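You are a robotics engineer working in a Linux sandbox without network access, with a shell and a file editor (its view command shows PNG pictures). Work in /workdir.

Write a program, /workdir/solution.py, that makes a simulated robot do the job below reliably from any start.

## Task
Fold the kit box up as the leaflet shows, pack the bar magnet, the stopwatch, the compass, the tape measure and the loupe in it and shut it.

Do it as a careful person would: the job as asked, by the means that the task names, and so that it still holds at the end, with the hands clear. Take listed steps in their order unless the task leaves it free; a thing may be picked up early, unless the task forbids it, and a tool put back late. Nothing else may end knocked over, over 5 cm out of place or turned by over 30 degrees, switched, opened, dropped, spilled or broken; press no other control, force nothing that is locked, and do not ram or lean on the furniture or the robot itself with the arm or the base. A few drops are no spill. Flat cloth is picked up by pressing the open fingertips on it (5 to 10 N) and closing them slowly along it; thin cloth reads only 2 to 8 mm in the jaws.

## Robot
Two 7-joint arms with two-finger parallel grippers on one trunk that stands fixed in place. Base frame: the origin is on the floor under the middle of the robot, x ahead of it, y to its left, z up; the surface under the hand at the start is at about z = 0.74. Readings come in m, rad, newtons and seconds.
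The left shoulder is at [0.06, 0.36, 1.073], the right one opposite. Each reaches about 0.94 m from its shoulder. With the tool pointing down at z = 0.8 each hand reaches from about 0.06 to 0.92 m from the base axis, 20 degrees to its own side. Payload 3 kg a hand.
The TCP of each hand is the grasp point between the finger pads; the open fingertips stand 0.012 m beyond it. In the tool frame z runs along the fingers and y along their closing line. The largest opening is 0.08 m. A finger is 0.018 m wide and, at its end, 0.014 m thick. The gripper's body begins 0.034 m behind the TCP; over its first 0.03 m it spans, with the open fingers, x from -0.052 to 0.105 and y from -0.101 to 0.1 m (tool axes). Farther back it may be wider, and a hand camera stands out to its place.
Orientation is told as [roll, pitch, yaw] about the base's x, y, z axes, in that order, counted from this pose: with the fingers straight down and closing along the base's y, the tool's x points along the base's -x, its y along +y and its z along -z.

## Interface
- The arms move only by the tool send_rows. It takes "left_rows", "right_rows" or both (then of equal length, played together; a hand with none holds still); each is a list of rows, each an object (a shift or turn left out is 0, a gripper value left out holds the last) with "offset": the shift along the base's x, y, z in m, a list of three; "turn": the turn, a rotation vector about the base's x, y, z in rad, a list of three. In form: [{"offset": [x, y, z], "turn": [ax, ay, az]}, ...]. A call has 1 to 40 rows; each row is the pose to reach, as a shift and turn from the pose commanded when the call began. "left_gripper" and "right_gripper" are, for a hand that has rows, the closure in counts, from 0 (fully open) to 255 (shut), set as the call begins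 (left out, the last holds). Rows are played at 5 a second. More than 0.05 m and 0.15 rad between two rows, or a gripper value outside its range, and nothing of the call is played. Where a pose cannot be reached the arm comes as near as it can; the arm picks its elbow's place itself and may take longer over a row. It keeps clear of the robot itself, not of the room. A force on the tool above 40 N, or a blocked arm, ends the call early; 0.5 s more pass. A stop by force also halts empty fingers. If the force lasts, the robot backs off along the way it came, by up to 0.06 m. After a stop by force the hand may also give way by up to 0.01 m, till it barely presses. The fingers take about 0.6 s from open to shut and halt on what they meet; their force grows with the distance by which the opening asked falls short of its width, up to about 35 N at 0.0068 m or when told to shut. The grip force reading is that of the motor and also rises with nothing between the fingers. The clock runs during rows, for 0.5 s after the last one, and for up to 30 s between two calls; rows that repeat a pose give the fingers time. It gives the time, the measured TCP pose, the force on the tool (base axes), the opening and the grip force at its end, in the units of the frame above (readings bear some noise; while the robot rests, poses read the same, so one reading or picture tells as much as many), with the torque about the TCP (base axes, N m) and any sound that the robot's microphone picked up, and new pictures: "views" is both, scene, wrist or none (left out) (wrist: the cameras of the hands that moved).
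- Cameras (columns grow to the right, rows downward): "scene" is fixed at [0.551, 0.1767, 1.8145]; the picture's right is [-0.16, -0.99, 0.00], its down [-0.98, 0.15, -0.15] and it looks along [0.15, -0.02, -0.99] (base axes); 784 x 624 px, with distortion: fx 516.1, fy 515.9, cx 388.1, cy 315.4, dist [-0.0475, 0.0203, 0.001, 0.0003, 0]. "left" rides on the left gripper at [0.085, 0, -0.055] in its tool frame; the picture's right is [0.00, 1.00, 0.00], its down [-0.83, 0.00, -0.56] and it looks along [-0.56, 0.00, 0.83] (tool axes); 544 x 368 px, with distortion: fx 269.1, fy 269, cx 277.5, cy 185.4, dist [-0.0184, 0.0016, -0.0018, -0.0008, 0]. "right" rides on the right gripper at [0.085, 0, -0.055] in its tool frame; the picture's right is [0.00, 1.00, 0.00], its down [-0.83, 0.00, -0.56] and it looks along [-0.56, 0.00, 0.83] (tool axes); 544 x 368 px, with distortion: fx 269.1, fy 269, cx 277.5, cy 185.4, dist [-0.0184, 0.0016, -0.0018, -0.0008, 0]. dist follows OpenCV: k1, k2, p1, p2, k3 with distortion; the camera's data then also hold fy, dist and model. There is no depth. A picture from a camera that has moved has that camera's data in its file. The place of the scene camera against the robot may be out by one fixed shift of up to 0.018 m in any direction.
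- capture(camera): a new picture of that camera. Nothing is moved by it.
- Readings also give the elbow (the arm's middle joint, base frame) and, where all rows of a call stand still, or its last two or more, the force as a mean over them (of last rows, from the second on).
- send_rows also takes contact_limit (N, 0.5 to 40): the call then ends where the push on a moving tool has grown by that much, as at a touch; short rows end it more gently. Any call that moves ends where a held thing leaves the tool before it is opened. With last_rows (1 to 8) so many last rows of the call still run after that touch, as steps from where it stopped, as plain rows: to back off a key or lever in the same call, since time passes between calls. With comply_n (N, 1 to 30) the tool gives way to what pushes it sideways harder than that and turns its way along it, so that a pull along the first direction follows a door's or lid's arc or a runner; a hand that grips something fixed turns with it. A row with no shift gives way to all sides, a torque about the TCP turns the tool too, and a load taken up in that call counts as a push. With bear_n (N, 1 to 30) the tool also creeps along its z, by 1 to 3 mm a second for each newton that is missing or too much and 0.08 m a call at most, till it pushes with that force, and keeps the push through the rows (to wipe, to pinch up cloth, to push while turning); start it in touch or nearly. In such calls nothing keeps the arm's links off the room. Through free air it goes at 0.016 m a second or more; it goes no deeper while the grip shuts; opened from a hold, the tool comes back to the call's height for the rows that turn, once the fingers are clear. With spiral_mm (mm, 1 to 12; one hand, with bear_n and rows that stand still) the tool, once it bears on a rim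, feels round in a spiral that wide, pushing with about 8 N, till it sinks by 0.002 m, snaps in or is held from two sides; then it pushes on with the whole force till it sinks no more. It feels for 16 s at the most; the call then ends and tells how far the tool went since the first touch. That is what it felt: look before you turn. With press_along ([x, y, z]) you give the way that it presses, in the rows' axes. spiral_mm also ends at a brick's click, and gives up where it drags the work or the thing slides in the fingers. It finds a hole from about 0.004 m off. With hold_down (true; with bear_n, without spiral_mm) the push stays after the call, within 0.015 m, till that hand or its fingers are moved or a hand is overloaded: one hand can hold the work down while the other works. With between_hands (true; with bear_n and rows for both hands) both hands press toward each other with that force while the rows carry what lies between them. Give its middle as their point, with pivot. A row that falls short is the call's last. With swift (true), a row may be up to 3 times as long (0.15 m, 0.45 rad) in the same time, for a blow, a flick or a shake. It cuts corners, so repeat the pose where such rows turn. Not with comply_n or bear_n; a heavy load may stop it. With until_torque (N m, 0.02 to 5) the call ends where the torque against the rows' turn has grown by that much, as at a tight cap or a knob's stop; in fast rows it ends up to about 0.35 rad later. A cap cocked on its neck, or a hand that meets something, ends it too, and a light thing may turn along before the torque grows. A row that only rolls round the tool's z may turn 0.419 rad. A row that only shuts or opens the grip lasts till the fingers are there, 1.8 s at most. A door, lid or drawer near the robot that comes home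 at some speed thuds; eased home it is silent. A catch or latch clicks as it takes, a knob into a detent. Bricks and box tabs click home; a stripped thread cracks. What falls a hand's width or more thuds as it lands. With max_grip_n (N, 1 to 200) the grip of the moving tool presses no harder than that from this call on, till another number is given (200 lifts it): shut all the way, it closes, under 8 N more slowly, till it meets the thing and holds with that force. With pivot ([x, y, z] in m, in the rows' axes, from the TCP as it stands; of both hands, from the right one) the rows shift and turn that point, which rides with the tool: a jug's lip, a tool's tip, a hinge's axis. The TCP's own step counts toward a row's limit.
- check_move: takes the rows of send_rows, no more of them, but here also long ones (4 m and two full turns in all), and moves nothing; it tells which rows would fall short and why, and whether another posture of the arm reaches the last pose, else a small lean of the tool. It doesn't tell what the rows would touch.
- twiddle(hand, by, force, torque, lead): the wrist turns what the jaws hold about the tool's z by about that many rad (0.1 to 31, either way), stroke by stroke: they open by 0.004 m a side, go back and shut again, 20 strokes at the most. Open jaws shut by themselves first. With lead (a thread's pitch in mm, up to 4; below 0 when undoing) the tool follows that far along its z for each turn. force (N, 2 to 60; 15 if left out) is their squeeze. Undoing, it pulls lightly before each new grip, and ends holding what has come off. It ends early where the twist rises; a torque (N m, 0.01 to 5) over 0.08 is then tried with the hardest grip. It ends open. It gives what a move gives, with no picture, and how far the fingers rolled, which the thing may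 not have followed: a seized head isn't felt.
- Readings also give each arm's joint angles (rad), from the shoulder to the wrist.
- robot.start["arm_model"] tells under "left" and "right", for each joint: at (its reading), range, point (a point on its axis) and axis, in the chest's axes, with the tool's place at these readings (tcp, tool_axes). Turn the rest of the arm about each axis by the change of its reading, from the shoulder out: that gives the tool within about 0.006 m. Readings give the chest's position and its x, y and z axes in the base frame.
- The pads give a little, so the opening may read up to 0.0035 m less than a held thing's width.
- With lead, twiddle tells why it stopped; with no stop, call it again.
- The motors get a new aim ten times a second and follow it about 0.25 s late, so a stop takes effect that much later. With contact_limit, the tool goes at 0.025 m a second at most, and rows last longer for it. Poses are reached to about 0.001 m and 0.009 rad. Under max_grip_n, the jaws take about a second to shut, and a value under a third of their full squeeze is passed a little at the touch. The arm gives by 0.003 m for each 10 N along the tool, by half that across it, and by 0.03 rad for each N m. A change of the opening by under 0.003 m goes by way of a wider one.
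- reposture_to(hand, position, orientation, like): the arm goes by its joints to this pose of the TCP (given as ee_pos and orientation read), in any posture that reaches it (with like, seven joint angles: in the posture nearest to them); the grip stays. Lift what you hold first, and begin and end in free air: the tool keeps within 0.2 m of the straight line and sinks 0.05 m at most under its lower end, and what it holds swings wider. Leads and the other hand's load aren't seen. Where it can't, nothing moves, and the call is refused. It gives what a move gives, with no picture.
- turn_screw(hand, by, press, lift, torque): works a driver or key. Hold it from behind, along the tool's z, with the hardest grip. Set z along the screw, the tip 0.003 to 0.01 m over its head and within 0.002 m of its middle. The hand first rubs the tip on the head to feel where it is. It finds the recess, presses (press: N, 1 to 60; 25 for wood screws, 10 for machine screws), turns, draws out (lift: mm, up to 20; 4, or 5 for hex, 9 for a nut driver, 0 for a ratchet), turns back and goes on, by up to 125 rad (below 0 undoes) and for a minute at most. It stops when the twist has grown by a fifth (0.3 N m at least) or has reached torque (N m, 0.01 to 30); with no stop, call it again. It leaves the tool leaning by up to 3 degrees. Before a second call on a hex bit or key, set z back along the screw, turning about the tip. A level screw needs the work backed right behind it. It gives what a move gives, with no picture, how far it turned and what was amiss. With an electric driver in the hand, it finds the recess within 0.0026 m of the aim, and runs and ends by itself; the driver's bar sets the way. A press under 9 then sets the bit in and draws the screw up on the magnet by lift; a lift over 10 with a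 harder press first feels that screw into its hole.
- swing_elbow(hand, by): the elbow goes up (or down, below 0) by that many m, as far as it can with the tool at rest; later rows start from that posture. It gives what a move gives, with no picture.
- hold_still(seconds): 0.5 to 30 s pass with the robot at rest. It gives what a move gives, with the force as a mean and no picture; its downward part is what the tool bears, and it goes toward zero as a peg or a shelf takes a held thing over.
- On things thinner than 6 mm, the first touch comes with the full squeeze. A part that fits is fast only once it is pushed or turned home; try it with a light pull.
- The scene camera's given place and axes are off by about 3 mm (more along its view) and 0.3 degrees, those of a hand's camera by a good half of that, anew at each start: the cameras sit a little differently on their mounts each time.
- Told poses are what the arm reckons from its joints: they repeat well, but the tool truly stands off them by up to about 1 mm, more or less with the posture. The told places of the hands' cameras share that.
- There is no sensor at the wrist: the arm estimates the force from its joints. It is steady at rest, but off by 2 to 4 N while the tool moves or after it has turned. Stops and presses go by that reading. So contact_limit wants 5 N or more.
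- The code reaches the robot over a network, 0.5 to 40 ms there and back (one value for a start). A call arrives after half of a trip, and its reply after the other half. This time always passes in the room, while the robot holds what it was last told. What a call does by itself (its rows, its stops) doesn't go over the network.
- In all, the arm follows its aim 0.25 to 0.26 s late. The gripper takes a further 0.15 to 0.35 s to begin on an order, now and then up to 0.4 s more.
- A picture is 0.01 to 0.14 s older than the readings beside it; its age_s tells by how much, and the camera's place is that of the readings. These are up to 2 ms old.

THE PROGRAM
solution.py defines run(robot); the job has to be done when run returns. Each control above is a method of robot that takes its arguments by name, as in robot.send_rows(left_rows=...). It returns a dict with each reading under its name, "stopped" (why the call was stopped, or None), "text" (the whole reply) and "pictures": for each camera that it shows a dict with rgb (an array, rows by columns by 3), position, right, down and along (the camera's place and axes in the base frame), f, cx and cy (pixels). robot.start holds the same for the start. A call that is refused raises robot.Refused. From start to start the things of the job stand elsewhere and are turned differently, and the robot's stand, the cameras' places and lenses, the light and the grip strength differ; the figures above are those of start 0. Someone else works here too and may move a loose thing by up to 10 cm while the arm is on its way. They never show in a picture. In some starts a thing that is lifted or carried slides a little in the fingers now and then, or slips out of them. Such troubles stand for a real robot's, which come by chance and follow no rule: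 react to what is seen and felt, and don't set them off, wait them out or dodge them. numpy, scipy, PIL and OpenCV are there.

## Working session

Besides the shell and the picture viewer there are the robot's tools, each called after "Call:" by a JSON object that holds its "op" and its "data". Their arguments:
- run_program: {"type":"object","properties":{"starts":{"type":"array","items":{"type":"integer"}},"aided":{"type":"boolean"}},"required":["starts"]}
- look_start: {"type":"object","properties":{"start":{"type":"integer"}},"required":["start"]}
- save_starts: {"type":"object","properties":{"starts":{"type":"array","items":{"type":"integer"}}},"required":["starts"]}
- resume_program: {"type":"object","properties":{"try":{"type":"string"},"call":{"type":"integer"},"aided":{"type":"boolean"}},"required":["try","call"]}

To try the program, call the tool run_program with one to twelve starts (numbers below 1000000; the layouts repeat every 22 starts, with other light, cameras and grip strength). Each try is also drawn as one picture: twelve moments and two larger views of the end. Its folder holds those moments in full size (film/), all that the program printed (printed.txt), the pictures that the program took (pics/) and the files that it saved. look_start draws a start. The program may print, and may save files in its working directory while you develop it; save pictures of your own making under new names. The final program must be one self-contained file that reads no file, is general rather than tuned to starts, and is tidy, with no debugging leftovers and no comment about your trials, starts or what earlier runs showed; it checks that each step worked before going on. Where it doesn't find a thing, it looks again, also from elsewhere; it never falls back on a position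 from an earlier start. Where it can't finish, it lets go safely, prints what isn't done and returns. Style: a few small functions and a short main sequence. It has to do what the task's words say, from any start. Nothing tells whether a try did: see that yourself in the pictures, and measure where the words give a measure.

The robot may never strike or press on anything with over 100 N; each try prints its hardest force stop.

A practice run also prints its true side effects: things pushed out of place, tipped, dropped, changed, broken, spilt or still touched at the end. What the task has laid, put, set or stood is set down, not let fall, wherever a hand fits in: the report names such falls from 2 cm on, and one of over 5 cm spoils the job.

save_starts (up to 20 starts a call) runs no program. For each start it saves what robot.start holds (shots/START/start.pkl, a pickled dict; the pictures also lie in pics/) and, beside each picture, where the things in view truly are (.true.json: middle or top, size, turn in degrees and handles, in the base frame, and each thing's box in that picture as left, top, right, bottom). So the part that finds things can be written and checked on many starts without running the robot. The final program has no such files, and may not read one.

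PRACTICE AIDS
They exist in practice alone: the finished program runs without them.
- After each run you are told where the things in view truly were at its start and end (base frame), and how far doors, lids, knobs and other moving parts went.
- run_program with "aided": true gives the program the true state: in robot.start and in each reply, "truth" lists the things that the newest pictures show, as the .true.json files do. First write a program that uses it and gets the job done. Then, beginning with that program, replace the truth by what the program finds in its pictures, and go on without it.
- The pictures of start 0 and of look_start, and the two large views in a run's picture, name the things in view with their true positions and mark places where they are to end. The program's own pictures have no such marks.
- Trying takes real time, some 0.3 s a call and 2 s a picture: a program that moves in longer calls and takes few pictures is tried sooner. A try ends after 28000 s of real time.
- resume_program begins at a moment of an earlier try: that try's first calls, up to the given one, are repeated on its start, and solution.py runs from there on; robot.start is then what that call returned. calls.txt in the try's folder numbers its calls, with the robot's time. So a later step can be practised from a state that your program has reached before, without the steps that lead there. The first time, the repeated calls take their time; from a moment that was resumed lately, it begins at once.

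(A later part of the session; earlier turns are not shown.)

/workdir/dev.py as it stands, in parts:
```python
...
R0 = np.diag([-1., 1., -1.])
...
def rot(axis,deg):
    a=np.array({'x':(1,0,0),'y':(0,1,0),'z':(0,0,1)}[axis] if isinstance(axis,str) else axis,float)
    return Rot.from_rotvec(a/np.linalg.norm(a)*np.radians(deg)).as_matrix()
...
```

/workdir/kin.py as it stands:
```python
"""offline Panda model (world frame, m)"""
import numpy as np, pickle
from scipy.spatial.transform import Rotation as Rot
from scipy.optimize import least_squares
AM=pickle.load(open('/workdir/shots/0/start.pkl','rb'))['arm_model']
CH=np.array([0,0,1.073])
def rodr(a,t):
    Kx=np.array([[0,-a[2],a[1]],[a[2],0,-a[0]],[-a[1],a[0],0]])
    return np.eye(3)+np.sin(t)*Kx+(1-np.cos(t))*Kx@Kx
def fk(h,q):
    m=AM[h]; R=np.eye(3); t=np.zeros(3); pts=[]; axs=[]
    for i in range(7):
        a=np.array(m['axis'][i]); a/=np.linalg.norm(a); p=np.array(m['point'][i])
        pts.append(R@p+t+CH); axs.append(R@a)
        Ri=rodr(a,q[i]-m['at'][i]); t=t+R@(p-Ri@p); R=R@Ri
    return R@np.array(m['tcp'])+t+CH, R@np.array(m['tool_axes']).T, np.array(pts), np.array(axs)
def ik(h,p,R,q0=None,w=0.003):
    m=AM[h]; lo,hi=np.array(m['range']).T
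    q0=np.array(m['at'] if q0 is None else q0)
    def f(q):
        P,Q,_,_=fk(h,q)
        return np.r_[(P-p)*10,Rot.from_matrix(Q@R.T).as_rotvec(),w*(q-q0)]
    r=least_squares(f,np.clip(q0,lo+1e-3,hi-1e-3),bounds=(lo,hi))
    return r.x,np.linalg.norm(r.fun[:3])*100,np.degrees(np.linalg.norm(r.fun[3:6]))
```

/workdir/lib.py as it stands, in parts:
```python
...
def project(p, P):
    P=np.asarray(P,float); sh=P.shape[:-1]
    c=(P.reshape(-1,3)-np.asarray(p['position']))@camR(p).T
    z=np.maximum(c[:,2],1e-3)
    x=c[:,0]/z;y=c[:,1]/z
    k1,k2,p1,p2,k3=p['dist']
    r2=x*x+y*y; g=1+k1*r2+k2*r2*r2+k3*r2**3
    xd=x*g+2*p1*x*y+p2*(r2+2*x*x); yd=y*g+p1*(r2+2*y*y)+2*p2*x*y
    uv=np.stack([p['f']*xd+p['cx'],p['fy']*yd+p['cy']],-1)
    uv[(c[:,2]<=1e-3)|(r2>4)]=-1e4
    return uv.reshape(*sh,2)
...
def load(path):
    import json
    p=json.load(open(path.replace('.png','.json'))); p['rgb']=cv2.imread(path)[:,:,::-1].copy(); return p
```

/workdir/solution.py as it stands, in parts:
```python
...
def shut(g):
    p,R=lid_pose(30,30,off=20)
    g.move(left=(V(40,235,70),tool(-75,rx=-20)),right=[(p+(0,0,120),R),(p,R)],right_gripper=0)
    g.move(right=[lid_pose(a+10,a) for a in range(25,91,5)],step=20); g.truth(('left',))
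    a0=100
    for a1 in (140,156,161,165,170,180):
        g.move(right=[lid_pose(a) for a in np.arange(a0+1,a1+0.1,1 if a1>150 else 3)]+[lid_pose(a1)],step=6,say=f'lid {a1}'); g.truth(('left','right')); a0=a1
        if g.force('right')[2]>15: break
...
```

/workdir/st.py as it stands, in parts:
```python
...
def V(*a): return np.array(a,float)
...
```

View /workdir/tmp/s.png

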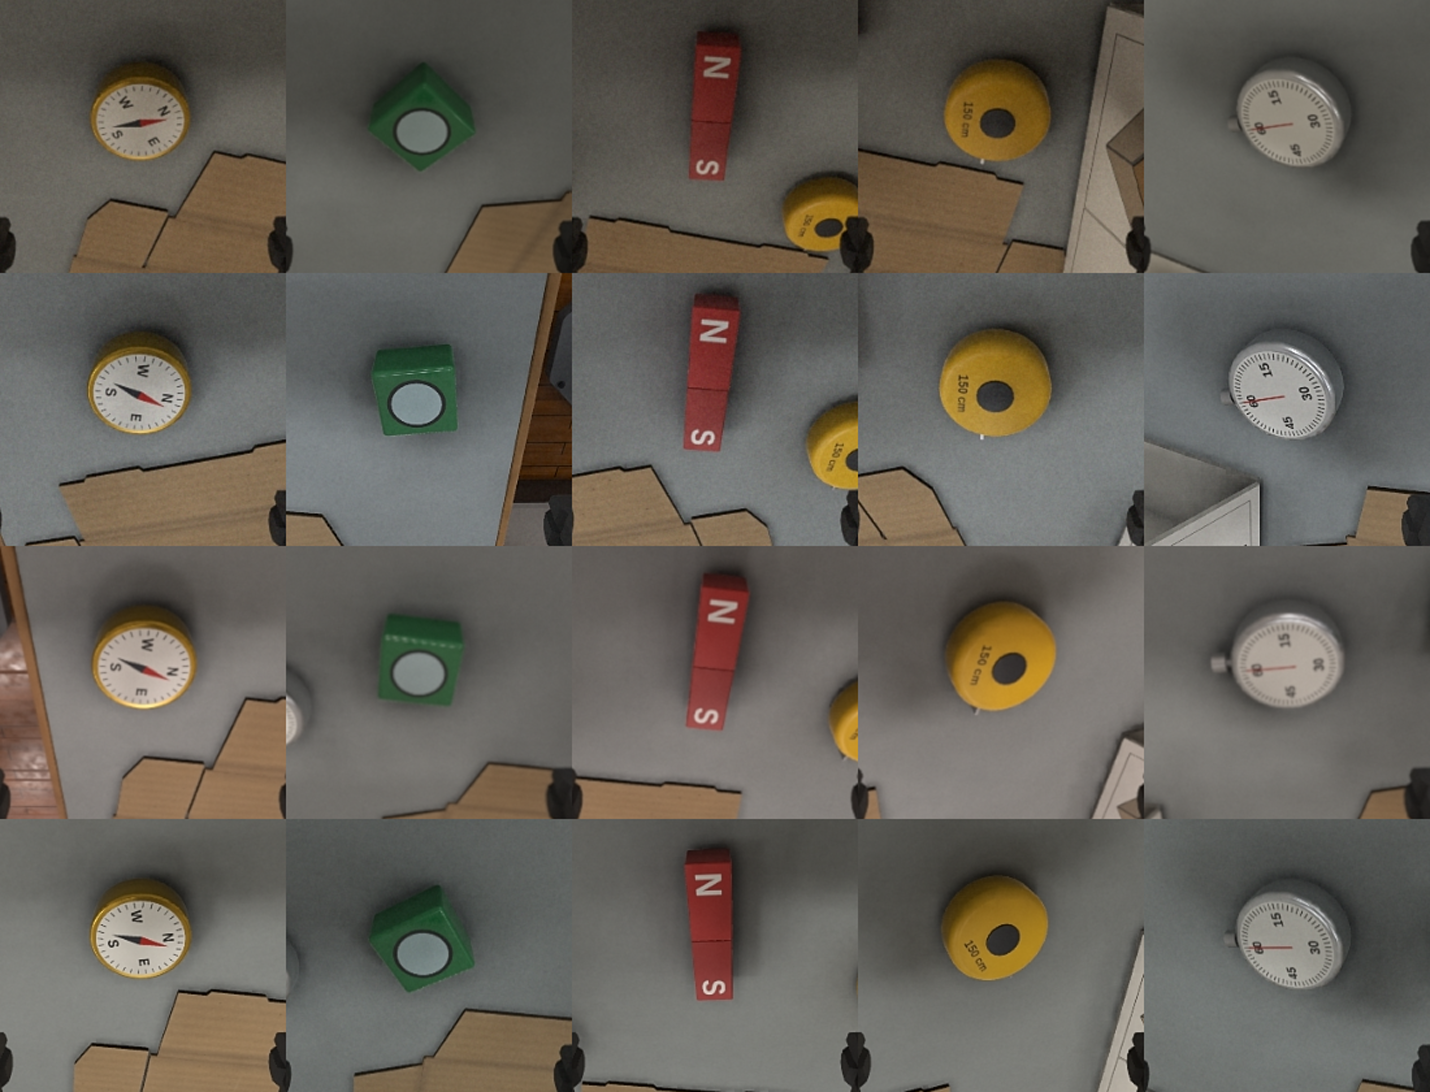

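```bash
cd /workdir; cat > tmp/tr.py <<'EOF'
import json,glob,sys
sys.path.insert(0,'/workdir')
import numpy as np
def truth(s):
    T={}
    for f in glob.glob(f'/workdir/shots/{s%22}/pics/*.true.json'):
        d=json.load(open(f))
        for t in (d['things'] if isinstance(d,dict) else d): T[t['name']]=t
    b=T['kit box']; yaw=b['yaw']%360-180
    for n in ('kit box lid flap','kit box lid'):
        if n in T: d=np.array(b['centre'])-T[n]['pivot']; yaw=np.degrees(np.arctan2(-d[0],d[1])); break
    T['pose']=np.array([b['centre'][0]*1000,b['centre'][1]*1000,yaw])
    return T
EOF
cat > tmp/col.py <<'EOF'
from tr import *
from lib import *
S={}
fs=[(s,f'/workdir/shots/{s}/pics/000_{c}.png') for s in range(22) for c in('left','right')]+[(s,f) for s in range(101,109) for f in glob.glob(f'/workdir/runs/035_start{s}/pics/0[01][2389]_[lr]*.png')]
for s,f in fs:
    T=truth(s); p=load(f); L=np.log(cv2.GaussianBlur(p['rgb'].astype(np.float32),(0,0),1)+5)
    def at(P):
        uv=project(p,np.atleast_2d(P)); ok=(uv[:,0]>3)&(uv[:,0]<540)&(uv[:,1]>3)&(uv[:,1]<250)
        if ok.mean()<0.1: return None
        return np.median(L[uv[ok,1].astype(int),uv[ok,0].astype(int)],0)
    g=np.random.rand(400,2); tab=at(np.c_[0.53+0.4*g[:,0],np.where(g[:,1]>.5,0.25+(g[:,1]-.5)*.5,-0.3-g[:,1]*.5),np.full(400,.74)])
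    if tab is None: continue
    a=np.linspace(0,6.28,24); ring=lambda n,r,z:np.array(T[n]['centre'])*(1,1,0)+np.c_[r*np.cos(a),r*np.sin(a),np.full(24,.74+z)]
    Q={'card':ring('kit box',.07,.003),'floor':np.c_[0.3+0.15*g[:,0],g[:,1]-.5,np.full(400,.74)],'rim':np.c_[np.full(400,.523),g[:,1]-.5,np.full(400,.74)]}
    for n,r,z,k in (('bar magnet',.005,.016,'red'),('loupe',.015,.022,'green'),('loupe',.004,.022,'lens'),('tape measure',.016,.018,'yellow'),('compass',.0212,.016,'brass'),('compass',.011,.016,'cdial'),('stopwatch',.011,.016,'sdial')):
        if n in T: Q[k]=ring(n,r,z)
    S.setdefault('table abs',[]).append([tab[0]-tab[1],tab[2]-tab[1],tab[1]])
    for k,P in Q.items():
        v=at(P)
        if v is not None: v=v-tab; S.setdefault(k,[]).append([v[0]-v[1],v[2]-v[1],v[1]])
for k,v in S.items(): print(k.ljust(10),len(v),' | '.join(str(np.round(np.percentile(np.array(v)[:,i],[0,10,50,90,100]),2)) for i in range(3)))
EOF
cd tmp; python3 col.py
```

```text
table abs  94 [-0.12 -0.03  0.    0.04  0.1 ] | [-0.12 -0.08 -0.04 -0.    0.04] | [4.4  4.53 4.7  4.87 5.23]
card       75 [0.17 0.19 0.2  0.21 0.21] | [-0.28 -0.27 -0.26 -0.25 -0.24] | [-0.22 -0.12 -0.    0.09  0.14]
rim        59 [0.09 0.22 0.29 0.32 0.54] | [-0.81 -0.38 -0.32 -0.21 -0.08] | [-1.02 -0.44 -0.33 -0.18 -0.1 ]
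red        43 [0.67 0.91 0.99 1.03 1.06] | [-0.09 -0.08 -0.06 -0.04 -0.01] | [-0.95 -0.86 -0.77 -0.68 -0.54]
brass      44 [0.06 0.08 0.12 0.16 0.24] | [-0.56 -0.41 -0.24 -0.14 -0.09] | [-0.15 -0.08  0.05  0.16  0.46]
cdial      44 [0.01 0.02 0.03 0.05 0.06] | [-0.03 -0.02 -0.01 -0.    0.01] | [0.39 0.43 0.51 0.58 0.67]
green      48 [-0.69 -0.59 -0.5  -0.39  0.01] | [-0.45 -0.39 -0.34 -0.25 -0.01] | [-0.4  -0.28 -0.2  -0.14 -0.07]
lens       48 [-0.16 -0.09 -0.08 -0.08 -0.06] | [-0.17  0.01  0.02  0.02  0.03] | [-0.34  0.24  0.34  0.38  0.46]
sdial      34 [0.02 0.03 0.04 0.05 0.06] | [-0.03 -0.03 -0.02 -0.01  0.  ] | [0.31 0.42 0.47 0.56 0.68]
yellow     33 [0.23 0.24 0.25 0.27 0.29] | [-1.47 -1.33 -1.24 -1.1  -0.96] | [-0.    0.08  0.22  0.29  0.37]
floor      8 [0.19 0.25 0.35 0.43 0.5 ] | [-0.54 -0.44 -0.2  -0.09 -0.07] | [-1.33 -1.1  -0.76 -0.48 -0.46]
```

```bash
cd /workdir; mkdir -p src; cat > src/a_head.py <<'EOF'
"""Fold the kit box, pack the five things in it and shut it.

Lengths are in mm and angles in degrees. The room frame is the base frame lowered onto
the table top. The box frame has its origin in the middle of the box's floor, with X away
from the robot and Y toward the front wall, which lies on the robot's left.
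"""
import cv2
import numpy as np
from scipy.spatial.transform import Rotation

TABLE_Z = 740
HANDS = ('left', 'right')
SIDE = {'left': 1, 'right': -1}
X, Y, Z = np.eye(3)
ROOM = np.zeros(3)


class Trouble(Exception):
    """A step did not work."""


def vec(*parts):
    return np.array(parts, float)


def turn(axis, angle):
    return cv2.Rodrigues(axis * np.radians(angle))[0]


def ray(angle, zero=X, quarter=Y):
    """The direction that lies at this angle from `zero` toward `quarter`."""
    return zero * np.cos(np.radians(angle)) + quarter * np.sin(np.radians(angle))


def wrap(angle, period):
    return (angle + period / 2) % period - period / 2


def place(frame, points):
    """Points of a frame (x, y, yaw) on the table, in the room."""
    return points @ turn(Z, frame[2]).T + vec(frame[0], frame[1], 0)


def unplace(frame, points):
    return (points - vec(frame[0], frame[1], 0)) @ turn(Z, frame[2])
EOF
cat > src/b_model.py <<'EOF'


# ---------------------------------------------------------------- the box and the things

def make_panels():
    """name: (parent, a point of its crease, direction away from it, corners) on the flat blank."""
    def strip(*edge):
        return list(edge) + [(-x, y) for x, y in edge[::-1]]

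    panels = {
        'floor': (None, (0, 0), Y, strip((86.6, -81.5), (86.6, 81.5))),
        'front': ('floor', (0, 81.5), Y, strip((88, 81.5), (88, 132.5))),
        'top': ('front', (0, 132.5), Y, strip((86, 132.5), (86, 139.4))),
        'inner': ('top', (0, 139.4), Y, strip((85, 139.4), (82, 188.5))),
        'back': ('floor', (0, -81.5), -Y, strip((88, -81.5), (88, -132.8))),
        'lid': ('back', (0, -132.8), -Y, strip((82, -132.8), (82, -285.6))),
        'flap': ('lid', (0, -285.6), -Y, strip((77, -285.6), (66, -329)))}
    wing = [(8, 0), (16, 17), (26, 26), (38, 34), (55, 42), (130, 42), (146, 0)]
    side = [(86.6, -78.3), (138.2, -78.3), (138.2, 78.3), (86.6, 78.3)]
    ear = [(89.5, 78.3), (136.3, 78.3), (136.3, 117), (127, 136.5), (89.5, 136.5)]
    for s, end in ((1, 'far'), (-1, 'near')):
        panels[end + ' wing'] = ('lid', (s * 82, 0), s * X, [(s * (82 + h), -132.8 - a) for a, h in wing])
        panels[end + ' side'] = ('floor', (s * 86.6, 0), s * X, [(s * x, y) for x, y in side])
        for t, which in ((1, 'front'), (-1, 'back')):
            panels[f'{end} {which} ear'] = (end + ' side', (0, t * 78.3), t * Y, [(s * x, t * y) for x, y in ear])
    return {name: (parent, vec(*crease, 1.5), np.cross(out, Z), np.c_[corners, [1.5] * len(corners)])
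            for name, (parent, crease, out, corners) in panels.items()}


PANELS = make_panels()


def box_faces(frame, folds):
    """(corners, normal) of each panel in the room, with the creases folded by `folds`."""
    moves, faces = {None: (turn(Z, frame[2]), vec(frame[0], frame[1], 0))}, {}
    for name, (parent, crease, axis, corners) in PANELS.items():
        R, shift = moves[parent]
        fold = turn(axis, folds.get(name, 0))
        R, shift = moves[name] = R @ fold, shift + R @ (crease - fold @ crease)
        faces[name] = corners @ R.T + shift, R[:, 2]
    return faces
EOF
cat > src/c_see.py <<'EOF'


# ---------------------------------------------------------------- seeing

CARD_TINT = vec(0.20, -0.26)    # log(red / green) and log(blue / green), against the grey table
FINGER = np.array([(x, y, z) for z, w, out in ((14, 13, 58), (-34, 18, 74)) for x in (-w, w) for y in (35, out)])


class View:
    """An undistorted hand-camera picture, with its colours taken against the table's grey."""

    def __init__(self, picture, tcp, tool):
        lens = np.array([[picture['f'], 0, picture['cx']], [0, picture['fy'], picture['cy']], [0, 0, 1]])
        self.eye = vec(*picture['position']) * 1000 - TABLE_Z * Z
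        self.matrix = lens @ np.array([picture[k] for k in ('right', 'down', 'along')])
        rgb = cv2.undistort(picture['rgb'].astype(np.float32) + 5, lens, vec(*picture['dist']))
        clear = (rgb.min(2) >= 5).astype(np.uint8)
        for s in (1, -1):
            cv2.fillConvexPoly(clear, cv2.convexHull(self.pixels(tcp + FINGER * (1, s, 1) @ tool.T).astype(np.int32)), 0)
        self.clear = cv2.erode(clear, np.ones((5, 5))) > 0
        log = np.log(cv2.GaussianBlur(rgb, (0, 0), 0.8) + 1e-3)
        colour = np.dstack([log[..., 0] - log[..., 1], log[..., 2] - log[..., 1], log[..., 1]])
        rows, cols = np.indices(clear.shape)
        rays = np.dstack([cols, rows, np.ones(clear.shape)]) @ np.linalg.inv(self.matrix).T
        self.ground = self.eye + rays * (self.eye[2] / np.maximum(-rays[..., 2:], 1e-3))
        seen = colour[self.clear & (np.linalg.norm(self.ground - self.eye, axis=2) < 3 * self.eye[2])]
        warmth = seen[:, 0] - seen[:, 1]
        self.colour = colour - np.median(seen[warmth < np.percentile(warmth, 12) + 0.2], axis=0)

    def pixels(self, points):
        p = (points - self.eye) @ self.matrix.T
        return p[..., :2] / np.maximum(p[..., 2:], 1)

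    def like(self, tint):
        """From 1 where a pixel has this tint down to -1 where it is as far off it as grey is."""
        off = np.linalg.norm(self.colour[..., :2] - tint, axis=2) / np.linalg.norm(tint)
        return (np.clip(2 - 4 * off, -1, 1) * self.clear).astype(np.float32)

    def cover(self, shapes):
        """The pixels that these convex shapes cover."""
        mask = np.zeros(self.clear.shape, np.uint8)
        for corners in shapes:
            cv2.fillConvexPoly(mask, cv2.convexHull((self.pixels(corners) * 16).astype(np.int32)), 1, shift=4)
        return mask


def climb(score, start, steps):
    """The best of `score` near `start`, by trying ever smaller steps."""
    now, best = vec(*start), score(start)
    for size in (8, 4, 2, 1, 0.5):
        better = True
        while better:
            better = False
            for step in np.r_[np.diag(steps), -np.diag(steps)] * size:
                while (value := score(now + step)) > best:
                    now, best, better = now + step, value, True
    return now, best


def fit_box(views, frame, folds, free=()):
    """Lay the box's outline on the card in the views: its frame, its folds and how well it fits."""
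    cards = [view.like(CARD_TINT) for view in views]

    def covers(guess):
        faces = box_faces(guess[:3], {**folds, **dict(zip(free, guess[3:]))}).values()
        return [view.cover([corners + 1.5 * normal * np.sign(normal @ (view.eye - corners[0]))
                            for corners, normal in faces]) for view in views]

    def score(guess):
        return sum(card.ravel() @ mask.ravel() for card, mask in zip(cards, covers(guess)))

    guess, best = climb(score, [*frame, *(folds.get(name, 0) for name in free)], [1, 1, 0.3] + [2] * len(free))
    area = sum((mask & view.clear).sum() for view, mask in zip(views, covers(guess)))
    return guess[:3], {**folds, **dict(zip(free, guess[3:]))}, best / max(area, 5000)
EOF
cat > tmp/vt.py <<'EOF'
from tr import *
from lib import load
exec(''.join(open(f'/workdir/src/{n}.py').read() for n in ('a_head','b_model','c_see')))
np.set_printoptions(precision=1,suppress=True,linewidth=200)
def view(f):
    p=load(f); C=np.array([p['right'],p['down'],p['along']]).T
    tool=C@np.array([[0,1,0],[-0.829,0,-0.559],[-0.559,0,0.829]]); tcp=np.array(p['position'])*1000-(0,0,740)-tool@(85,0,-55)
    v=View(p,tcp,tool); v.rgb=cv2.undistort(p['rgb'],np.array([[p['f'],0,p['cx']],[0,p['fy'],p['cy']],[0,0,1]]),np.array(p['dist'],float)); return v
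def show(v,frame,folds):
    im=v.rgb[:,:,::-1].copy(); m=np.repeat(((v.like(CARD_TINT)+1)*127).astype(np.uint8)[...,None],3,2)
    for c,n in box_faces(frame,folds).values():
        for i in (im,m): cv2.polylines(i,[(v.pixels(c)*16).astype(np.int32)],True,(0,255,0),1,cv2.LINE_AA,4)
    return im,m
EOF
cat > tmp/t1.py <<'EOF'
from vt import *
import time
for s in range(101,109):
    t=truth(s)['pose']; out=[]
    for fs in (('002_left','003_right'),('008_left','009_right'),('008_left',),('009_right',)):
        vs=[view(f'/workdir/runs/035_start{s}/pics/{f}.png') for f in fs]; t0=time.time()
        fr,fo,q=fit_box(vs,t+(20,-20,5),{}); out.append(f'{fr-t} {q:.2f} {time.time()-t0:.1f}s')
    print(s,' | '.join(out))
ims=[]
for f,fr,fo in (('035_start108/pics/002_left',t,{}),('035_start108/pics/009_right',t,{})):
    ims.append(np.vstack(show(view(f'/workdir/runs/{f}.png'),fr,fo)))
import glob
print(glob.glob('/workdir/runs/028_start0/pics/*left.png')[-3:])
f=sorted(glob.glob('/workdir/runs/028_start0/pics/*left.png'))[-1]
fo={n:90 for n in PANELS if n not in('floor','back','lid','flap','far wing','near wing')}
v=view(f); fr,fo,q=fit_box([v],(570,40,0),fo); print(fr,q); ims.append(np.vstack(show(v,fr,fo)))
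cv2.imwrite('s.png',np.hstack(ims))
EOF
cd tmp; python3 t1.py; tail -3 ../runs/028_start0/printed.txt
```

```text
101 [-0.5 -0.5 -0.1] 0.94 0.1s | [ 0.5  0.  -0.1] 0.95 0.1s | [0.  0.  0.2] 0.92 0.0s | [-0.5 -0.5  0. ] 0.97 0.1s
102 [-1.  -1.5 -0.1] 0.95 0.1s | [ 1.5 -1.5 -0.4] 0.96 0.1s | [ 3.  -2.  -0.1] 0.95 0.0s | [-2.  -1.   0.2] 0.97 0.1s
103 [-2.5 -2.  -0.7] 0.93 0.1s | [-2.  -2.5 -0.1] 0.95 0.1s | [-2.5 -1.  -0.2] 0.96 0.0s | [ 0.5 -5.  -0.5] 0.95 0.0s
104 [-0.5  0.5 -0.2] 0.94 0.1s | [-0.5  0.5  0.4] 0.95 0.1s | [-2.  -2.  -0.1] 0.96 0.0s | [ 2.   1.5 -0.1] 0.97 0.1s
105 [-1.  -1.5 -0.1] 0.96 0.1s | [-1.5 -1.5  0. ] 0.96 0.1s | [-1.   1.5 -0.1] 0.96 0.0s | [-2.5 -3.5  0.4] 0.97 0.1s
106 [0.5 1.  0.3] 0.95 0.1s | [0.  0.  0.5] 0.94 0.1s | [-1.   1.  -0.1] 0.92 0.0s | [ 1.5 -0.5  0.4] 0.97 0.1s
107 [-0.5 -4.5 -0.4] 0.95 0.1s | [ 0.5 -2.5 -0.3] 0.96 0.1s | [ 1.  -3.  -0.1] 0.95 0.0s | [-1. -2.  0.] 0.97 0.0s
108 [ 0.5 -1.  -0.2] 0.94 0.1s | [ 1.5  0.  -0.1] 0.94 0.1s | [ 1.5  0.  -0.1] 0.93 0.0s | [ 2.5 -0.5 -0.4] 0.96 0.0s
['/workdir/runs/028_start0/pics/179_left.png']
[581.   38.5  -1.8] 0.8563015046769055
dict_keys(['stopped', 'text', 'time', 'left_ee_pos', 'left_orientation', 'left_wrist_force', 'left_mean force', 'left_moment', 'left_finger_gap', 'left_gripper_force', 'left_joint angles', 'left_elbow', 'right_ee_pos', 'right_orientation', 'right_wrist_force', 'right_mean force', 'right_moment', 'right_finger_gap', 'right_gripper_force', 'right_joint angles', 'right_elbow', "left joints allow a turn about the tool's z of", 'chest position', 'chest axes', 'truth', 'pictures'])
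   T  box [0.58, 0.038, 0.742] yaw -1.3 tilt 0 fS=89 nFE=90 nBE=89 fBE=88 FW=89 WT=88 IW=91
   T  box [0.58, 0.038, 0.742] yaw -1.2 tilt 0 fFE=90 fBE=88 FW=89 WT=88 IW=91
```

View /workdir/tmp/s.png

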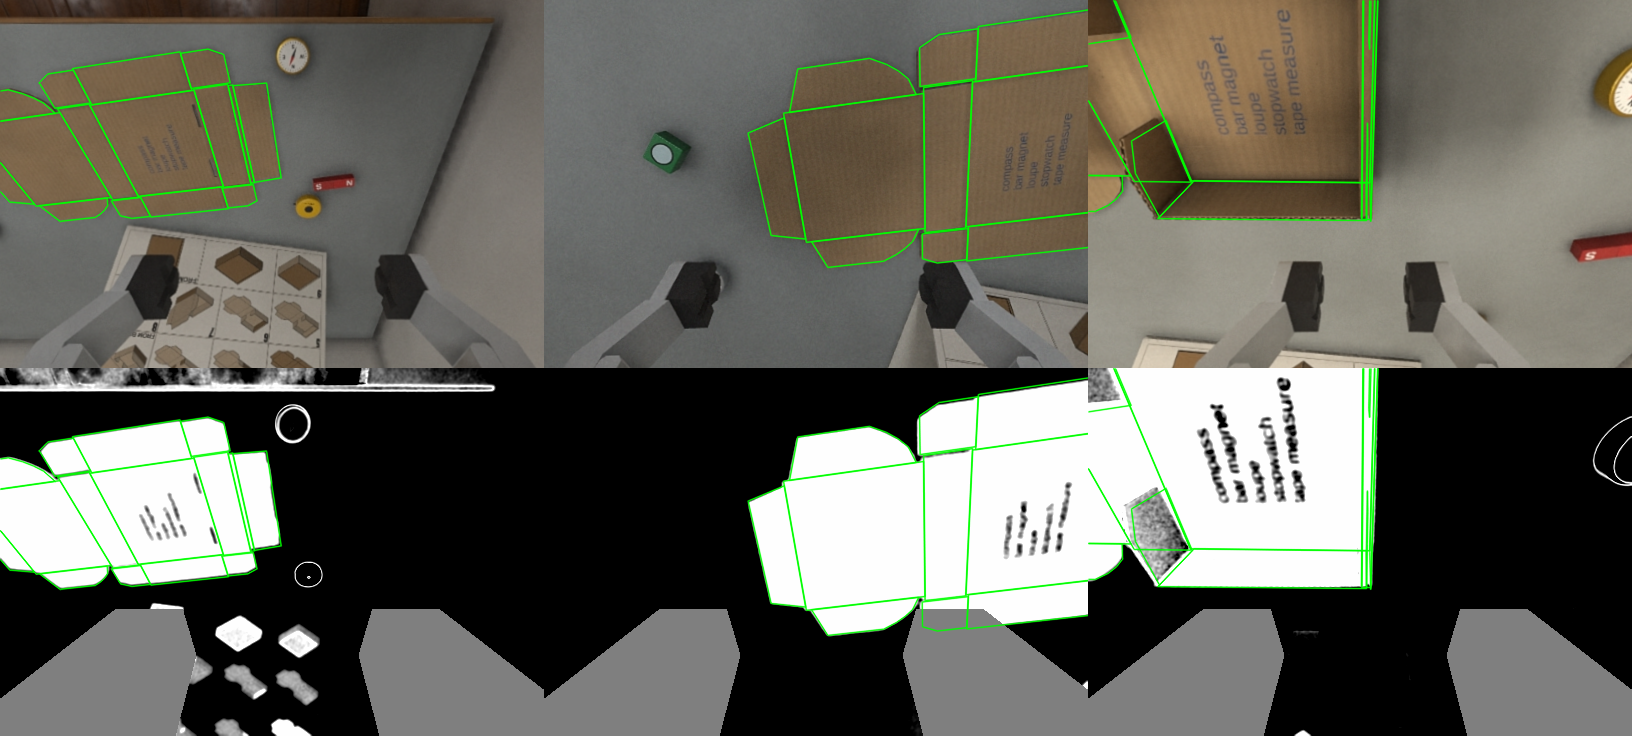

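```bash
cd /workdir
for r in 026 027 028; do sed -n '/^def run/,$p' runs/${r}_start0/solution.py; done; tail -12 runs/026_start0/printed.txt | cut -c1-170; grep -h -A14 "up:" runs/025_start0/printed.txt | cut -c1-170|tail -22
python3 - <<'EOF'
import sys; sys.path.insert(0,'/workdir')
from kin import *
exec(open('/workdir/dev.py').read())
for lean in (0,10,18,25):
  for z in (0.005,0.09):
    R=rot('y',-lean)@R0; last=None
    for d in np.arange(0.76,0.96,0.004):
        tip=np.array([0.06+d,0.36,0.74+z]); q,ep,er=ik('left',tip-0.012*R[:,2],R,[0,0.8,0,0.8,0,1.5,0],w=1e-4)
        if ep>0.5 or er>0.1: break
        last=(d,q[3])
    print(lean,z,np.round(last,3).tolist())
print(AM['left']['range'])
EOF
```

```text
def run(robot):
    g=Rig(robot); g.truth(('scene',),True)
    g.move(right=(V(-30,-120,70),tool(90,rx=22)),say='look'); g.truth(('right',))
    for z in (16,12):
        p,R=g.aim('left')
        g.move(left=[(p,R)]*3,left_gripper=counts(26))
        g.move(left=[(V(p[0],p[1],z),R)],step=4)
        g.move(left=[g.aim('left')]*8,left_gripper=255,say=f'z{z}'); g.truth(('right',))
        print([l for l in g.last['text'].split('\n') if 'grip' in l or 'sound' in l])
def run(robot):
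    g=Rig(robot); g.truth(('right',),True); g.say('start')
    p,R=g.aim('left')
    g.move(left=[(p,R)]*5,left_gripper=255,max_grip_n=14,say='light'); g.truth(('right',))
    g.move(left=[(p-(0,0,5),R)],step=0.7,say='down'); g.truth(('right',))
    g.move(left=[g.aim('left')]*5,left_gripper=counts(30),max_grip_n=200,say='open'); g.truth(('right',))
    lift(g,'left',130); g.truth(('scene','left','right'),True)
def run(robot):
    g=Rig(robot); g.truth(('left',),True); g.say('start')
    R=tool(0)
    g.move(left=[(V(30,77,75),R)]*4,left_gripper=255)
    g.move(left=(V(30,77,60),R),step=10)
    g.move(left=(V(30,77,45),R),contact_limit=5,step=0.8,say='touch')
    for F in (12,28):
        g.move(left=[g.aim('left')]*8,bear_n=F,press_along=DOWN,say=f'F{F}'); g.truth(('right',))
    print(g.last.keys()); 
    lift(g,'left',60); g.truth(('right',))
    g.move(right=(V(20,-215,200),tool(0,ry=-12)),left=(V(0,200,150),R)); g.truth(('right',))
   T  box [0.579, 0.042, 0.741] yaw -1.3 tilt 0 nS=90 fS=90 nBE=90 fBE=88 FW=89 WT=94 IW=67
2 look: r [ -29.4 -121.8   70.8] F[ 5.3 -4.8  1.5] g50.4 e-0.38
   T  box [0.579, 0.042, 0.741] yaw -1.3 tilt 0 fS=90 nFE=90 nBE=90 fBE=88 FW=89 WT=94 IW=67
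6 z16: l [38.7 73.7 17.3] F[ 2.8  4.  -1.5] g9.1 e0.26
   T  box [0.579, 0.037, 0.742] yaw -1.3 tilt 0 fS=88 nFE=90 nBE=89 fBE=88 FW=90 WT=73 IW=107
['left_gripper_force: 35.5', 'right_gripper_force: 0.1']
10 z12: l [38.2 73.8 11. ] F[ 2.7  2.6 -5.2] g9.1 e0.26
   T  box [0.579, 0.037, 0.742] yaw -1.3 tilt 0 fS=89 nFE=90 nBE=89 fBE=88 FW=90 WT=76 IW=105
['left_gripper_force: 35.1', 'right_gripper_force: 0.0']
64 up: l [ 40.2 107.2  85.1] F[ 3.   4.9 -5.6] g39.8 e0.35
   T  box [0.578, 0.041, 0.742] yaw -2.0 tilt 1 nS=90 fS=75 nFE=91 fFE=90 nBE=90 FW=90 WT=5 IW=4
66 over130: l [41.4 78.7 76.1] F[ 4.9  8.9 -5. ] g39.4 e0.34
   T  box [0.579, 0.038, 0.743] yaw -3.0 tilt 1 nS=90 fS=76 nBE=90 fBE=89 FW=91 WT=31 IW=13
67 over170: l [41.8 64.7 55.8] F[3.2 8.1 0. ] g39.6 e0.33
   T  box [0.579, 0.037, 0.741] yaw -3.0 tilt 0 nS=90 fS=82 nBE=90 fBE=89 FW=91 WT=64 IW=13
71 z45: l [41.5 63.1 46. ] F[-1.6  2.9  9. ] g40.6 e0.31
   T  box [0.578, 0.036, 0.741] yaw -3.0 tilt 0 nS=88 fS=90 fBE=89 FW=91 WT=76 IW=26
72 z33: l [41.8 64.1 45.5] F[-4.9  5.5 24.9] g40.3 e0.29
   T  box [0.579, 0.036, 0.741] yaw -3.5 tilt 0 nS=89 fS=92 fBE=89 FW=91 WT=78 IW=30
73 z22: l [40.8 66.7 23.4] F[ 1.7  2.3 -4.3] g40.6 e0.26
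   T  box [0.578, 0.046, 0.742] yaw -1.7 tilt 0 nS=89 fS=89 nBE=90 fBE=88 FW=88 WT=88 IW=50
74 gap28: l [41.3 68.6 23.2] F[ 3.7  3.5 -2. ] g28.8 e0.26
   T  box [0.579, 0.042, 0.741] yaw -0.9 tilt 0 nS=90 fS=90 nBE=90 fBE=88 FW=89 WT=93 IW=55
75 gap18: l [40.3 73.3 23.1] F[ 2.6  2.9 -1.3] g20.2 e0.27
0 0.005 [0.796, 0.65]
0 0.09 [0.804, 0.649]
10 0.005 [0.832, 0.549]
10 0.09 [0.84, 0.643]
18 0.005 [0.852, 0.664]
18 0.09 [0.868, 0.484]
25 0.005 [0.872, 0.487]
25 0.09 [0.884, 0.649]
[[-2.86234, 2.86234], [-1.72788, 1.72788], [-2.86234, 2.86234], [0.10472, 3.03687], [-2.86234, 2.86234], [-0.57596, 3.12414], [-3.64774, 2.07694]]
```

```bash
cd /workdir; cat >> src/b_model.py <<'EOF'


# tint: None for a thing known by its white dial. width: between the jaws. period: the turn
# after which it offers the same grip. slot: (X, Y, direction of the jaws) in the box.
Thing = namedtuple('Thing', 'tint width length height period slot')
THINGS = {
    'bar magnet': Thing((0.99, -0.06), 18, 72, 16, 180, (-48, -36, 31)),
    'stopwatch': Thing(None, 50, 50, 17, 180, (6, -5, 82)),
    'compass': Thing(None, 45, 45, 17, 15, (52, 23, 97)),
    'tape measure': Thing((0.25, -1.24), 48, 48, 18, 15, (-33, 37, 17)),
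    'loupe': Thing((-0.5, -0.34), 34, 34, 22, 90, (41, -51, 1))}


def outline(name, spot, floor=0, inset=0):
    """Corners round the foot and the top of a thing at spot = (x, y, direction of the jaws)."""
    thing = THINGS[name]
    if name in ('bar magnet', 'loupe'):
        ring = [vec(i * thing.width, j * thing.length, 0) / 2 for i in (-1, 1) for j in (-1, 1)]
    else:
        ring = [ray(a) * (thing.width / 2 - inset) for a in range(0, 360, 15)]
    return place(spot, np.array([p + (floor + z) * Z for z in (0, thing.height) for p in ring]))
EOF
sed -i 's/^import cv2$/from collections import namedtuple\n\nimport cv2/' src/a_head.py
python3 - <<'EOF'
s=open('/workdir/src/c_see.py').read()
s=s.replace('''    def __init__(self, picture, tcp, tool):''','''    def __init__(self, picture, pose, mount):''')
s=s.replace('''        self.eye = vec(*picture['position']) * 1000 - TABLE_Z * Z
''','''        tip, R = pose
        self.eye = vec(*picture['position']) * 1000 - TABLE_Z * Z + R @ mount
''')
s=s.replace("tcp + FINGER * (1, s, 1) @ tool.T","tip + FINGER * (1, s, 1) @ R.T")
s=s.replace("((14, 13, 58), (-34, 18, 74))","((2, 12, 58), (-46, 16, 74))")
a=s.index('    def like('); b=s.index('    def cover(')
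s=s[:a]+'''    def like(self, tint, deeper=1.0):
        """From 1 where a pixel has this tint, or one up to `deeper` times as strong, down to -1."""
        tint = vec(*tint)
        strength = np.clip(self.colour[..., :2] @ tint / (tint @ tint), 1, deeper)
        off = np.linalg.norm(self.colour[..., :2] - strength[..., None] * tint, axis=2) / np.linalg.norm(tint)
        return (np.clip(2 - 4 * off, -1, 1) * self.clear).astype(np.float32)

    def card(self, edge):
        """Card against the table, in light or shade; against the wooden floor, in full light only."""
        lit = np.minimum(self.like(CARD_TINT), np.clip(4 + 10 * self.colour[..., 2], -1, 1))
        return np.where(self.ground[..., 0] > edge + RIM + 4, self.like(CARD_TINT, 1.6), lit * 0.4 * self.clear).astype(np.float32)

    def white(self):
        """Colourless and brighter than its surroundings."""
        light = self.colour[..., 2]
        around = cv2.medianBlur(np.clip(128 + 80 * light, 0, 255).astype(np.uint8), 151) / 80 - 1.6
        grey = 3 - 16 * np.linalg.norm(self.colour[..., :2], axis=2)
        white = np.clip(np.minimum(10 * (light - around) - 2.3, grey), -1, 1) * self.clear
        return cv2.morphologyEx(white.astype(np.float32), cv2.MORPH_CLOSE, np.ones((3, 3)))

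    def sample(self, layer, points):
        """The values of a layer of the picture at these points; 0 where they are out of sight."""
        where = self.pixels(points).astype(np.float32)
        return cv2.remap(layer.astype(np.float32), where[..., 0], where[..., 1], cv2.INTER_LINEAR)

'''+s[b:]
s=s.replace("CARD_TINT = vec(0.20, -0.26)    #","RIM = 6                         # width of the table's wooden rim\nCARD_TINT = (0.20, -0.26)       #")
a=s.index('def fit_box(')
s=s[:a]+'''def box_cover(view, frame, folds):
    faces = box_faces(frame, folds).values()
    return view.cover([corners + 1.5 * normal * np.sign(normal @ (view.eye - corners[0])) for corners, normal in faces])


def fit_box(views, edge, frame, folds, free=()):
    """Lay the box's outline on the card in the views: its frame, its folds and how well it fits.

    The `free` creases are measured too; where the views cannot tell, they stay as given.
    """
    cards = [view.card(edge) for view in views]
    given = vec(*(folds.get(name, 0) for name in free))

    def covers(guess):
        return [box_cover(view, guess[:3], {**folds, **dict(zip(free, guess[3:]))}) for view in views]

    def score(guess):
        return sum(card.ravel() @ mask.ravel() for card, mask in zip(cards, covers(guess))) - np.abs(guess[3:] - given).sum()

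    guess, _ = climb(lambda at: score(np.r_[at, given]), frame, [1, 1, 0.3])
    guess = np.r_[guess, given]
    for i in range(3, len(guess)):
        guess = max([guess] + [np.r_[guess[:i], angle, guess[i + 1:]] for angle in range(0, 100, 10)], key=score)
    guess, best = climb(score, guess, [1, 1, 0.3] + [2] * len(free))
    full = sum(np.abs(card).ravel() @ mask.ravel() for card, mask in zip(cards, covers(guess)))
    return guess[:3], {**folds, **dict(zip(free, guess[3:]))}, best / max(full, 5000)


def find_box(views, edge, folds):
    """The frame in which the box fits best, searched for all over the table."""
    starts = [vec(edge + 170, y, yaw) for y in (-100, 50, 200) for yaw in (-40, 0, 40)]
    frame, _, fit = max((fit_box(views, edge, start, folds) for start in starts), key=lambda found: found[2])
    return frame, fit


def find_edge(views):
    """x of the table's front edge: its wooden rim ends where the grey top begins."""
    xs = np.arange(450, 650, 0.5)
    points = np.stack(np.meshgrid(xs, np.arange(-450, 450, 5.0), [0.0], indexing='ij'), -1)[:, :, 0]
    warm = sum(view.sample(view.clear & (view.colour[..., 0] - view.colour[..., 1] > 0.25), points) for view in views)
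    seen = sum(view.sample(view.clear, points) for view in views)
    wood = xs[(warm.sum(1) > 0.8 * seen.sum(1)) & (seen.sum(1) > 60)]
    if not len(wood):
        raise Trouble("the table's edge is not in sight")
    return wood.max() - RIM


def find_thing(view, name, frame):
    """(how well it fits, spot) of each likely place of the thing in the view."""
    thing = THINGS[name]
    layer = view.like(thing.tint, 1.3) if thing.tint else view.white()
    _, _, stats, middles = cv2.connectedComponentsWithStats((layer > 0).astype(np.uint8))
    for (*_, area), (col, row) in zip(stats[1:], middles[1:]):
        sight = view.ground[int(row), int(col)] - view.eye
        start = view.eye + sight * (1 - thing.height / view.eye[2])
        floor = 3 * in_box(frame, start)

        def cover(spot):
            corners = outline(name, spot, floor, inset=0 if thing.tint else 3)
            return view.cover([corners if thing.tint else corners[24:] - Z])

        size = cover(vec(*start[:2], 0)).sum()
        if area < 60 or not 0.25 * size < area < 1.6 * size or abs(start[1]) > 560 or not 500 < start[0] < 1080:
            continue
        turns = range(0, thing.period, 30) if name in ('bar magnet', 'loupe') else [0]
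        spot, best = max((climb(lambda at: layer.ravel() @ cover(at).ravel(), vec(*start[:2], a), [1, 1, 2 * (len(turns) > 1)])
                          for a in turns), key=lambda found: found[1])
        mask = cover(spot)
        halo = cv2.dilate(mask, np.ones((3, 3)), iterations=int(np.sqrt(size) / 5)) - cv2.dilate(mask, np.ones((5, 5)))
        fit = best / size - (layer[halo > 0] > 0).mean()
        if thing.tint is None:
            dial = np.array([[place(spot, r * ray(a) + (floor + 16) * Z) for r in range(5, 26)] for a in range(0, 360, 3)])
            brass = (view.sample(view.colour[..., 1], dial[:, 14:]).min(1) < -0.45).mean() > 0.5
            if brass != (name == 'compass'):
                continue
            spot[2] = 3 * view.sample(view.colour[..., 0], dial[:, :12]).mean(1).argmax() + 90
        yield fit, spot


def in_box(frame, point):
    return bool(np.all(np.abs(unplace(frame, vec(*point[:2], 0))) < 76))


def find_things(views, frame, names=THINGS):
    """name: spot of each of these things that the views show."""
    spots = {}
    for name in names:
        found = [pair for view in views for pair in find_thing(view, name, frame) if pair[0] > 0.3]
        if found:
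            spots[name] = max(found, key=lambda pair: pair[0])[1]
    return spots
'''
open('/workdir/src/c_see.py','w').write(s)
s=open('/workdir/tmp/vt.py').read()
s=s.replace("v=View(p,tcp,tool)","v=View(p,(tcp+12*tool[:,2],tool),np.zeros(3))").replace("v.like(CARD_TINT)","v.card(520)")
open('/workdir/tmp/vt.py','w').write(s)
EOF
cat > tmp/t2.py <<'EOF'
from vt import *
import time
def err(n,sp,T):
    t=T[n]; d=sp[:2]-np.array(t['centre'][:2])*1000; per={'bar magnet':180,'loupe':90,'stopwatch':180}.get(n)
    return f"{d[0]:.0f},{d[1]:.0f}"+(f",{wrap(sp[2]-t['yaw']-90*(n=='bar magnet'),per):.0f}d" if per else '')
for s in range(101,109):
    T=truth(s); V=lambda f:view(f'/workdir/runs/035_start{s}/pics/{f}.png')
    vs=[V('002_left'),V('003_right')]; t0=time.time()
    e=find_edge(vs); fr,q=find_box(vs,e,{}); t1=time.time()
    print(s,e,fr-T['pose'],round(q,2),f'{t1-t0:.1f}s',' | '.join(n[:4]+' '+' '.join(f"{q:.2f}({err(n,sp,T)})" for v in vs for q,sp in find_thing(v,n,fr)) for n in THINGS),f'{time.time()-t1:.1f}s')
    print('    close',' | '.join(n[:4]+' '+' '.join(f"{q:.2f}({err(n,sp,T)})" for q,sp in find_thing(V(f),n,fr)) for n,f in zip(THINGS,('015_left','018_right','012_left','017_left','013_right'))))
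EOF
cd tmp; python3 t2.py
```

```text
101 519.0 [-0.5 -0.5 -0.1] 0.97 1.5s bar  0.37(-6,-2,5d) | stop 0.45(-269,564,-10d) 0.81(-9,7,-7d) 0.82(-6,-5,2d) nan(125,498,29d) | comp  | tape 0.50(-3,-0) 0.24(3,4) | loup 0.17(1,-1,13d) 0.6s
    close bar  0.45(-1,-1,1d) | stop 0.73(-5,-4,8d) | comp 0.56(-0,0) | tape 0.34(0,-2) | loup 0.23(1,1,-1d)
102 517.0 [-0.5 -2.  -0.3] 0.97 1.5s bar  0.45(1,-2,-1d) | stop -0.51(-287,256,20d) 0.35(-252,606,5d) 0.81(-8,-1,5d) | comp  | tape 0.52(4,-4) | loup 0.17(-2,-3,-3d) 0.5s
    close bar  0.51(-2,-3,0d) | stop 0.81(-4,-3,14d) 0.05(166,101,-88d) | comp 0.66(-1,-3) 0.63(-1,-4) | tape 0.42(-2,-5) | loup 0.23(1,-3,0d)
103 516.0 [-3.  -1.  -0.5] 0.96 1.4s bar  0.45(-4,-1,1d) | stop 0.40(-270,593,-71d) nan(-12,-1,16d) 0.85(-10,-10,-2d) | comp  | tape 0.48(-2,-1) 0.35(-3,-8) | loup 0.18(-1,-7,3d) 0.6s
    close bar  0.53(-2,2,0d) | stop 0.82(-2,-2,7d) | comp 0.69(-1,1) | tape 0.47(-2,-0) | loup 0.23(3,0,1d)
104 519.0 [-0.5  1.5 -0.4] 0.97 1.6s bar  0.38(-2,-1,1d) | stop 0.52(-77,555,-67d) 0.85(-7,-2,-1d) nan(256,526,26d) | comp  | tape 0.44(-0,-1) 0.40(-0,-1) | loup 0.07(-1,1,-4d) 0.5s
    close bar  0.49(-1,1,0d) | stop 0.88(-4,-4,5d) | comp 0.63(0,2) | tape 0.41(1,1) | loup 0.19(0,1,0d)
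105 518.0 [-1.5 -2.   0. ] 0.98 1.5s bar  0.36(-0,1,1d) | stop 0.44(-253,614,-60d) 0.81(-7,-5,0d) -0.19(133,501,-36d) | comp  | tape 0.49(3,2) 0.27(1,3) | loup 0.07(-1,-3,-9d) 0.5s
    close bar  0.49(1,1,0d) | stop 0.83(-3,-3,6d) | comp 0.71(1,0) | tape 0.52(2,1) | loup 0.20(2,-0,0d)
106 519.5 [0.5 1.  0.3] 0.97 1.5s bar  0.45(-2,-1,0d) | stop 0.37(-212,610,-57d) 0.11(110,229,-51d) 0.87(-2,-1,-3d) -0.43(116,621,-48d) | comp  | tape 0.49(-0,-2) | loup 0.21(1,-0,4d) 0.6s
    close bar  0.54(1,-1,1d) | stop 0.74(-4,-2,12d) | comp 0.60(1,0) | tape 0.41(1,-0) | loup 0.29(2,1,0d)
107 518.0 [ 0.  -4.5 -0.4] 0.98 1.6s bar  0.40(3,-3,-2d) | stop 0.48(-257,628,17d) nan(-1,-9,-16d) 0.80(-5,-2,8d) nan(127,138,29d) nan(174,568,5d) | comp  | tape 0.52(5,-4) | loup 0.17(-1,-5,5d) 0.8s
    close bar  0.48(-3,1,0d) | stop 0.75(-3,0,14d) | comp 0.64(-3,-0) | tape 0.40(-3,-1) | loup 0.23(0,-14,1d)
108 520.0 [ 1.  -1.  -0.2] 0.97 1.5s bar  0.42(-1,-3,0d) | stop 0.40(-319,618,-41d) 0.84(-6,-2,1d) 0.24(139,274,-38d) | comp  | tape 0.47(1,-2) | loup 0.17(1,-0,4d) 0.5s<string>:260: RuntimeWarning: Mean of empty slice.
numpy/_core/_methods.py:144: RuntimeWarning: invalid value encountered in scalar divide
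  ret = ret.dtype.type(ret / rcount)
Traceback (most recent call last):
  File "/workdir/tmp/t2.py", line 11, in <module>
    print('    close',' | '.join(n[:4]+' '+' '.join(f"{q:.2f}({err(n,sp,T)})" for q,sp in find_thing(V(f),n,fr)) for n,f in zip(THINGS,('015_left','018_right','012_left','017_left','013_right'))))
                      ~~~~~~~~~~^^^^^^^^^^^^^^^^^^^^^^^^^^^^^^^^^^^^^^^^^^^^^^^^^^^^^^^^^^^^^^^^^^^^^^^^^^^^^^^^^^^^^^^^^^^^^^^^^^^^^^^^^^^^^^^^^^^^^^^^^^^^^^^^^^^^^^^^^^^^^^^^^^^^^^^^^^^^^^^^^^^
  File "/workdir/tmp/t2.py", line 11, in <genexpr>
    print('    close',' | '.join(n[:4]+' '+' '.join(f"{q:.2f}({err(n,sp,T)})" for q,sp in find_thing(V(f),n,fr)) for n,f in zip(THINGS,('015_left','018_right','012_left','017_left','013_right'))))
                                                                                                     ~^^^
  File "/workdir/tmp/t2.py", line 7, in <lambda>
    T=truth(s); V=lambda f:view(f'/workdir/runs/035_start{s}/pics/{f}.png')
                           ~~~~^^^^^^^^^^^^^^^^^^^^^^^^^^^^^^^^^^^^^^^^^^^^
  File "/workdir/tmp/vt.py", line 6, in view
    p=load(f); C=np.array([p['right'],p['down'],p['along']]).T
  File "/workdir/lib.py", line 28, in load
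    p=json.load(open(path.replace('.png','.json'))); p['rgb']=cv2.imread(path)[:,:,::-1].copy(); return p
                ~~~~^^^^^^^^^^^^^^^^^^^^^^^^^^^^^^
FileNotFoundError: [Errno 2] No such file or directory: '/workdir/runs/035_start108/pics/018_right.json'
```

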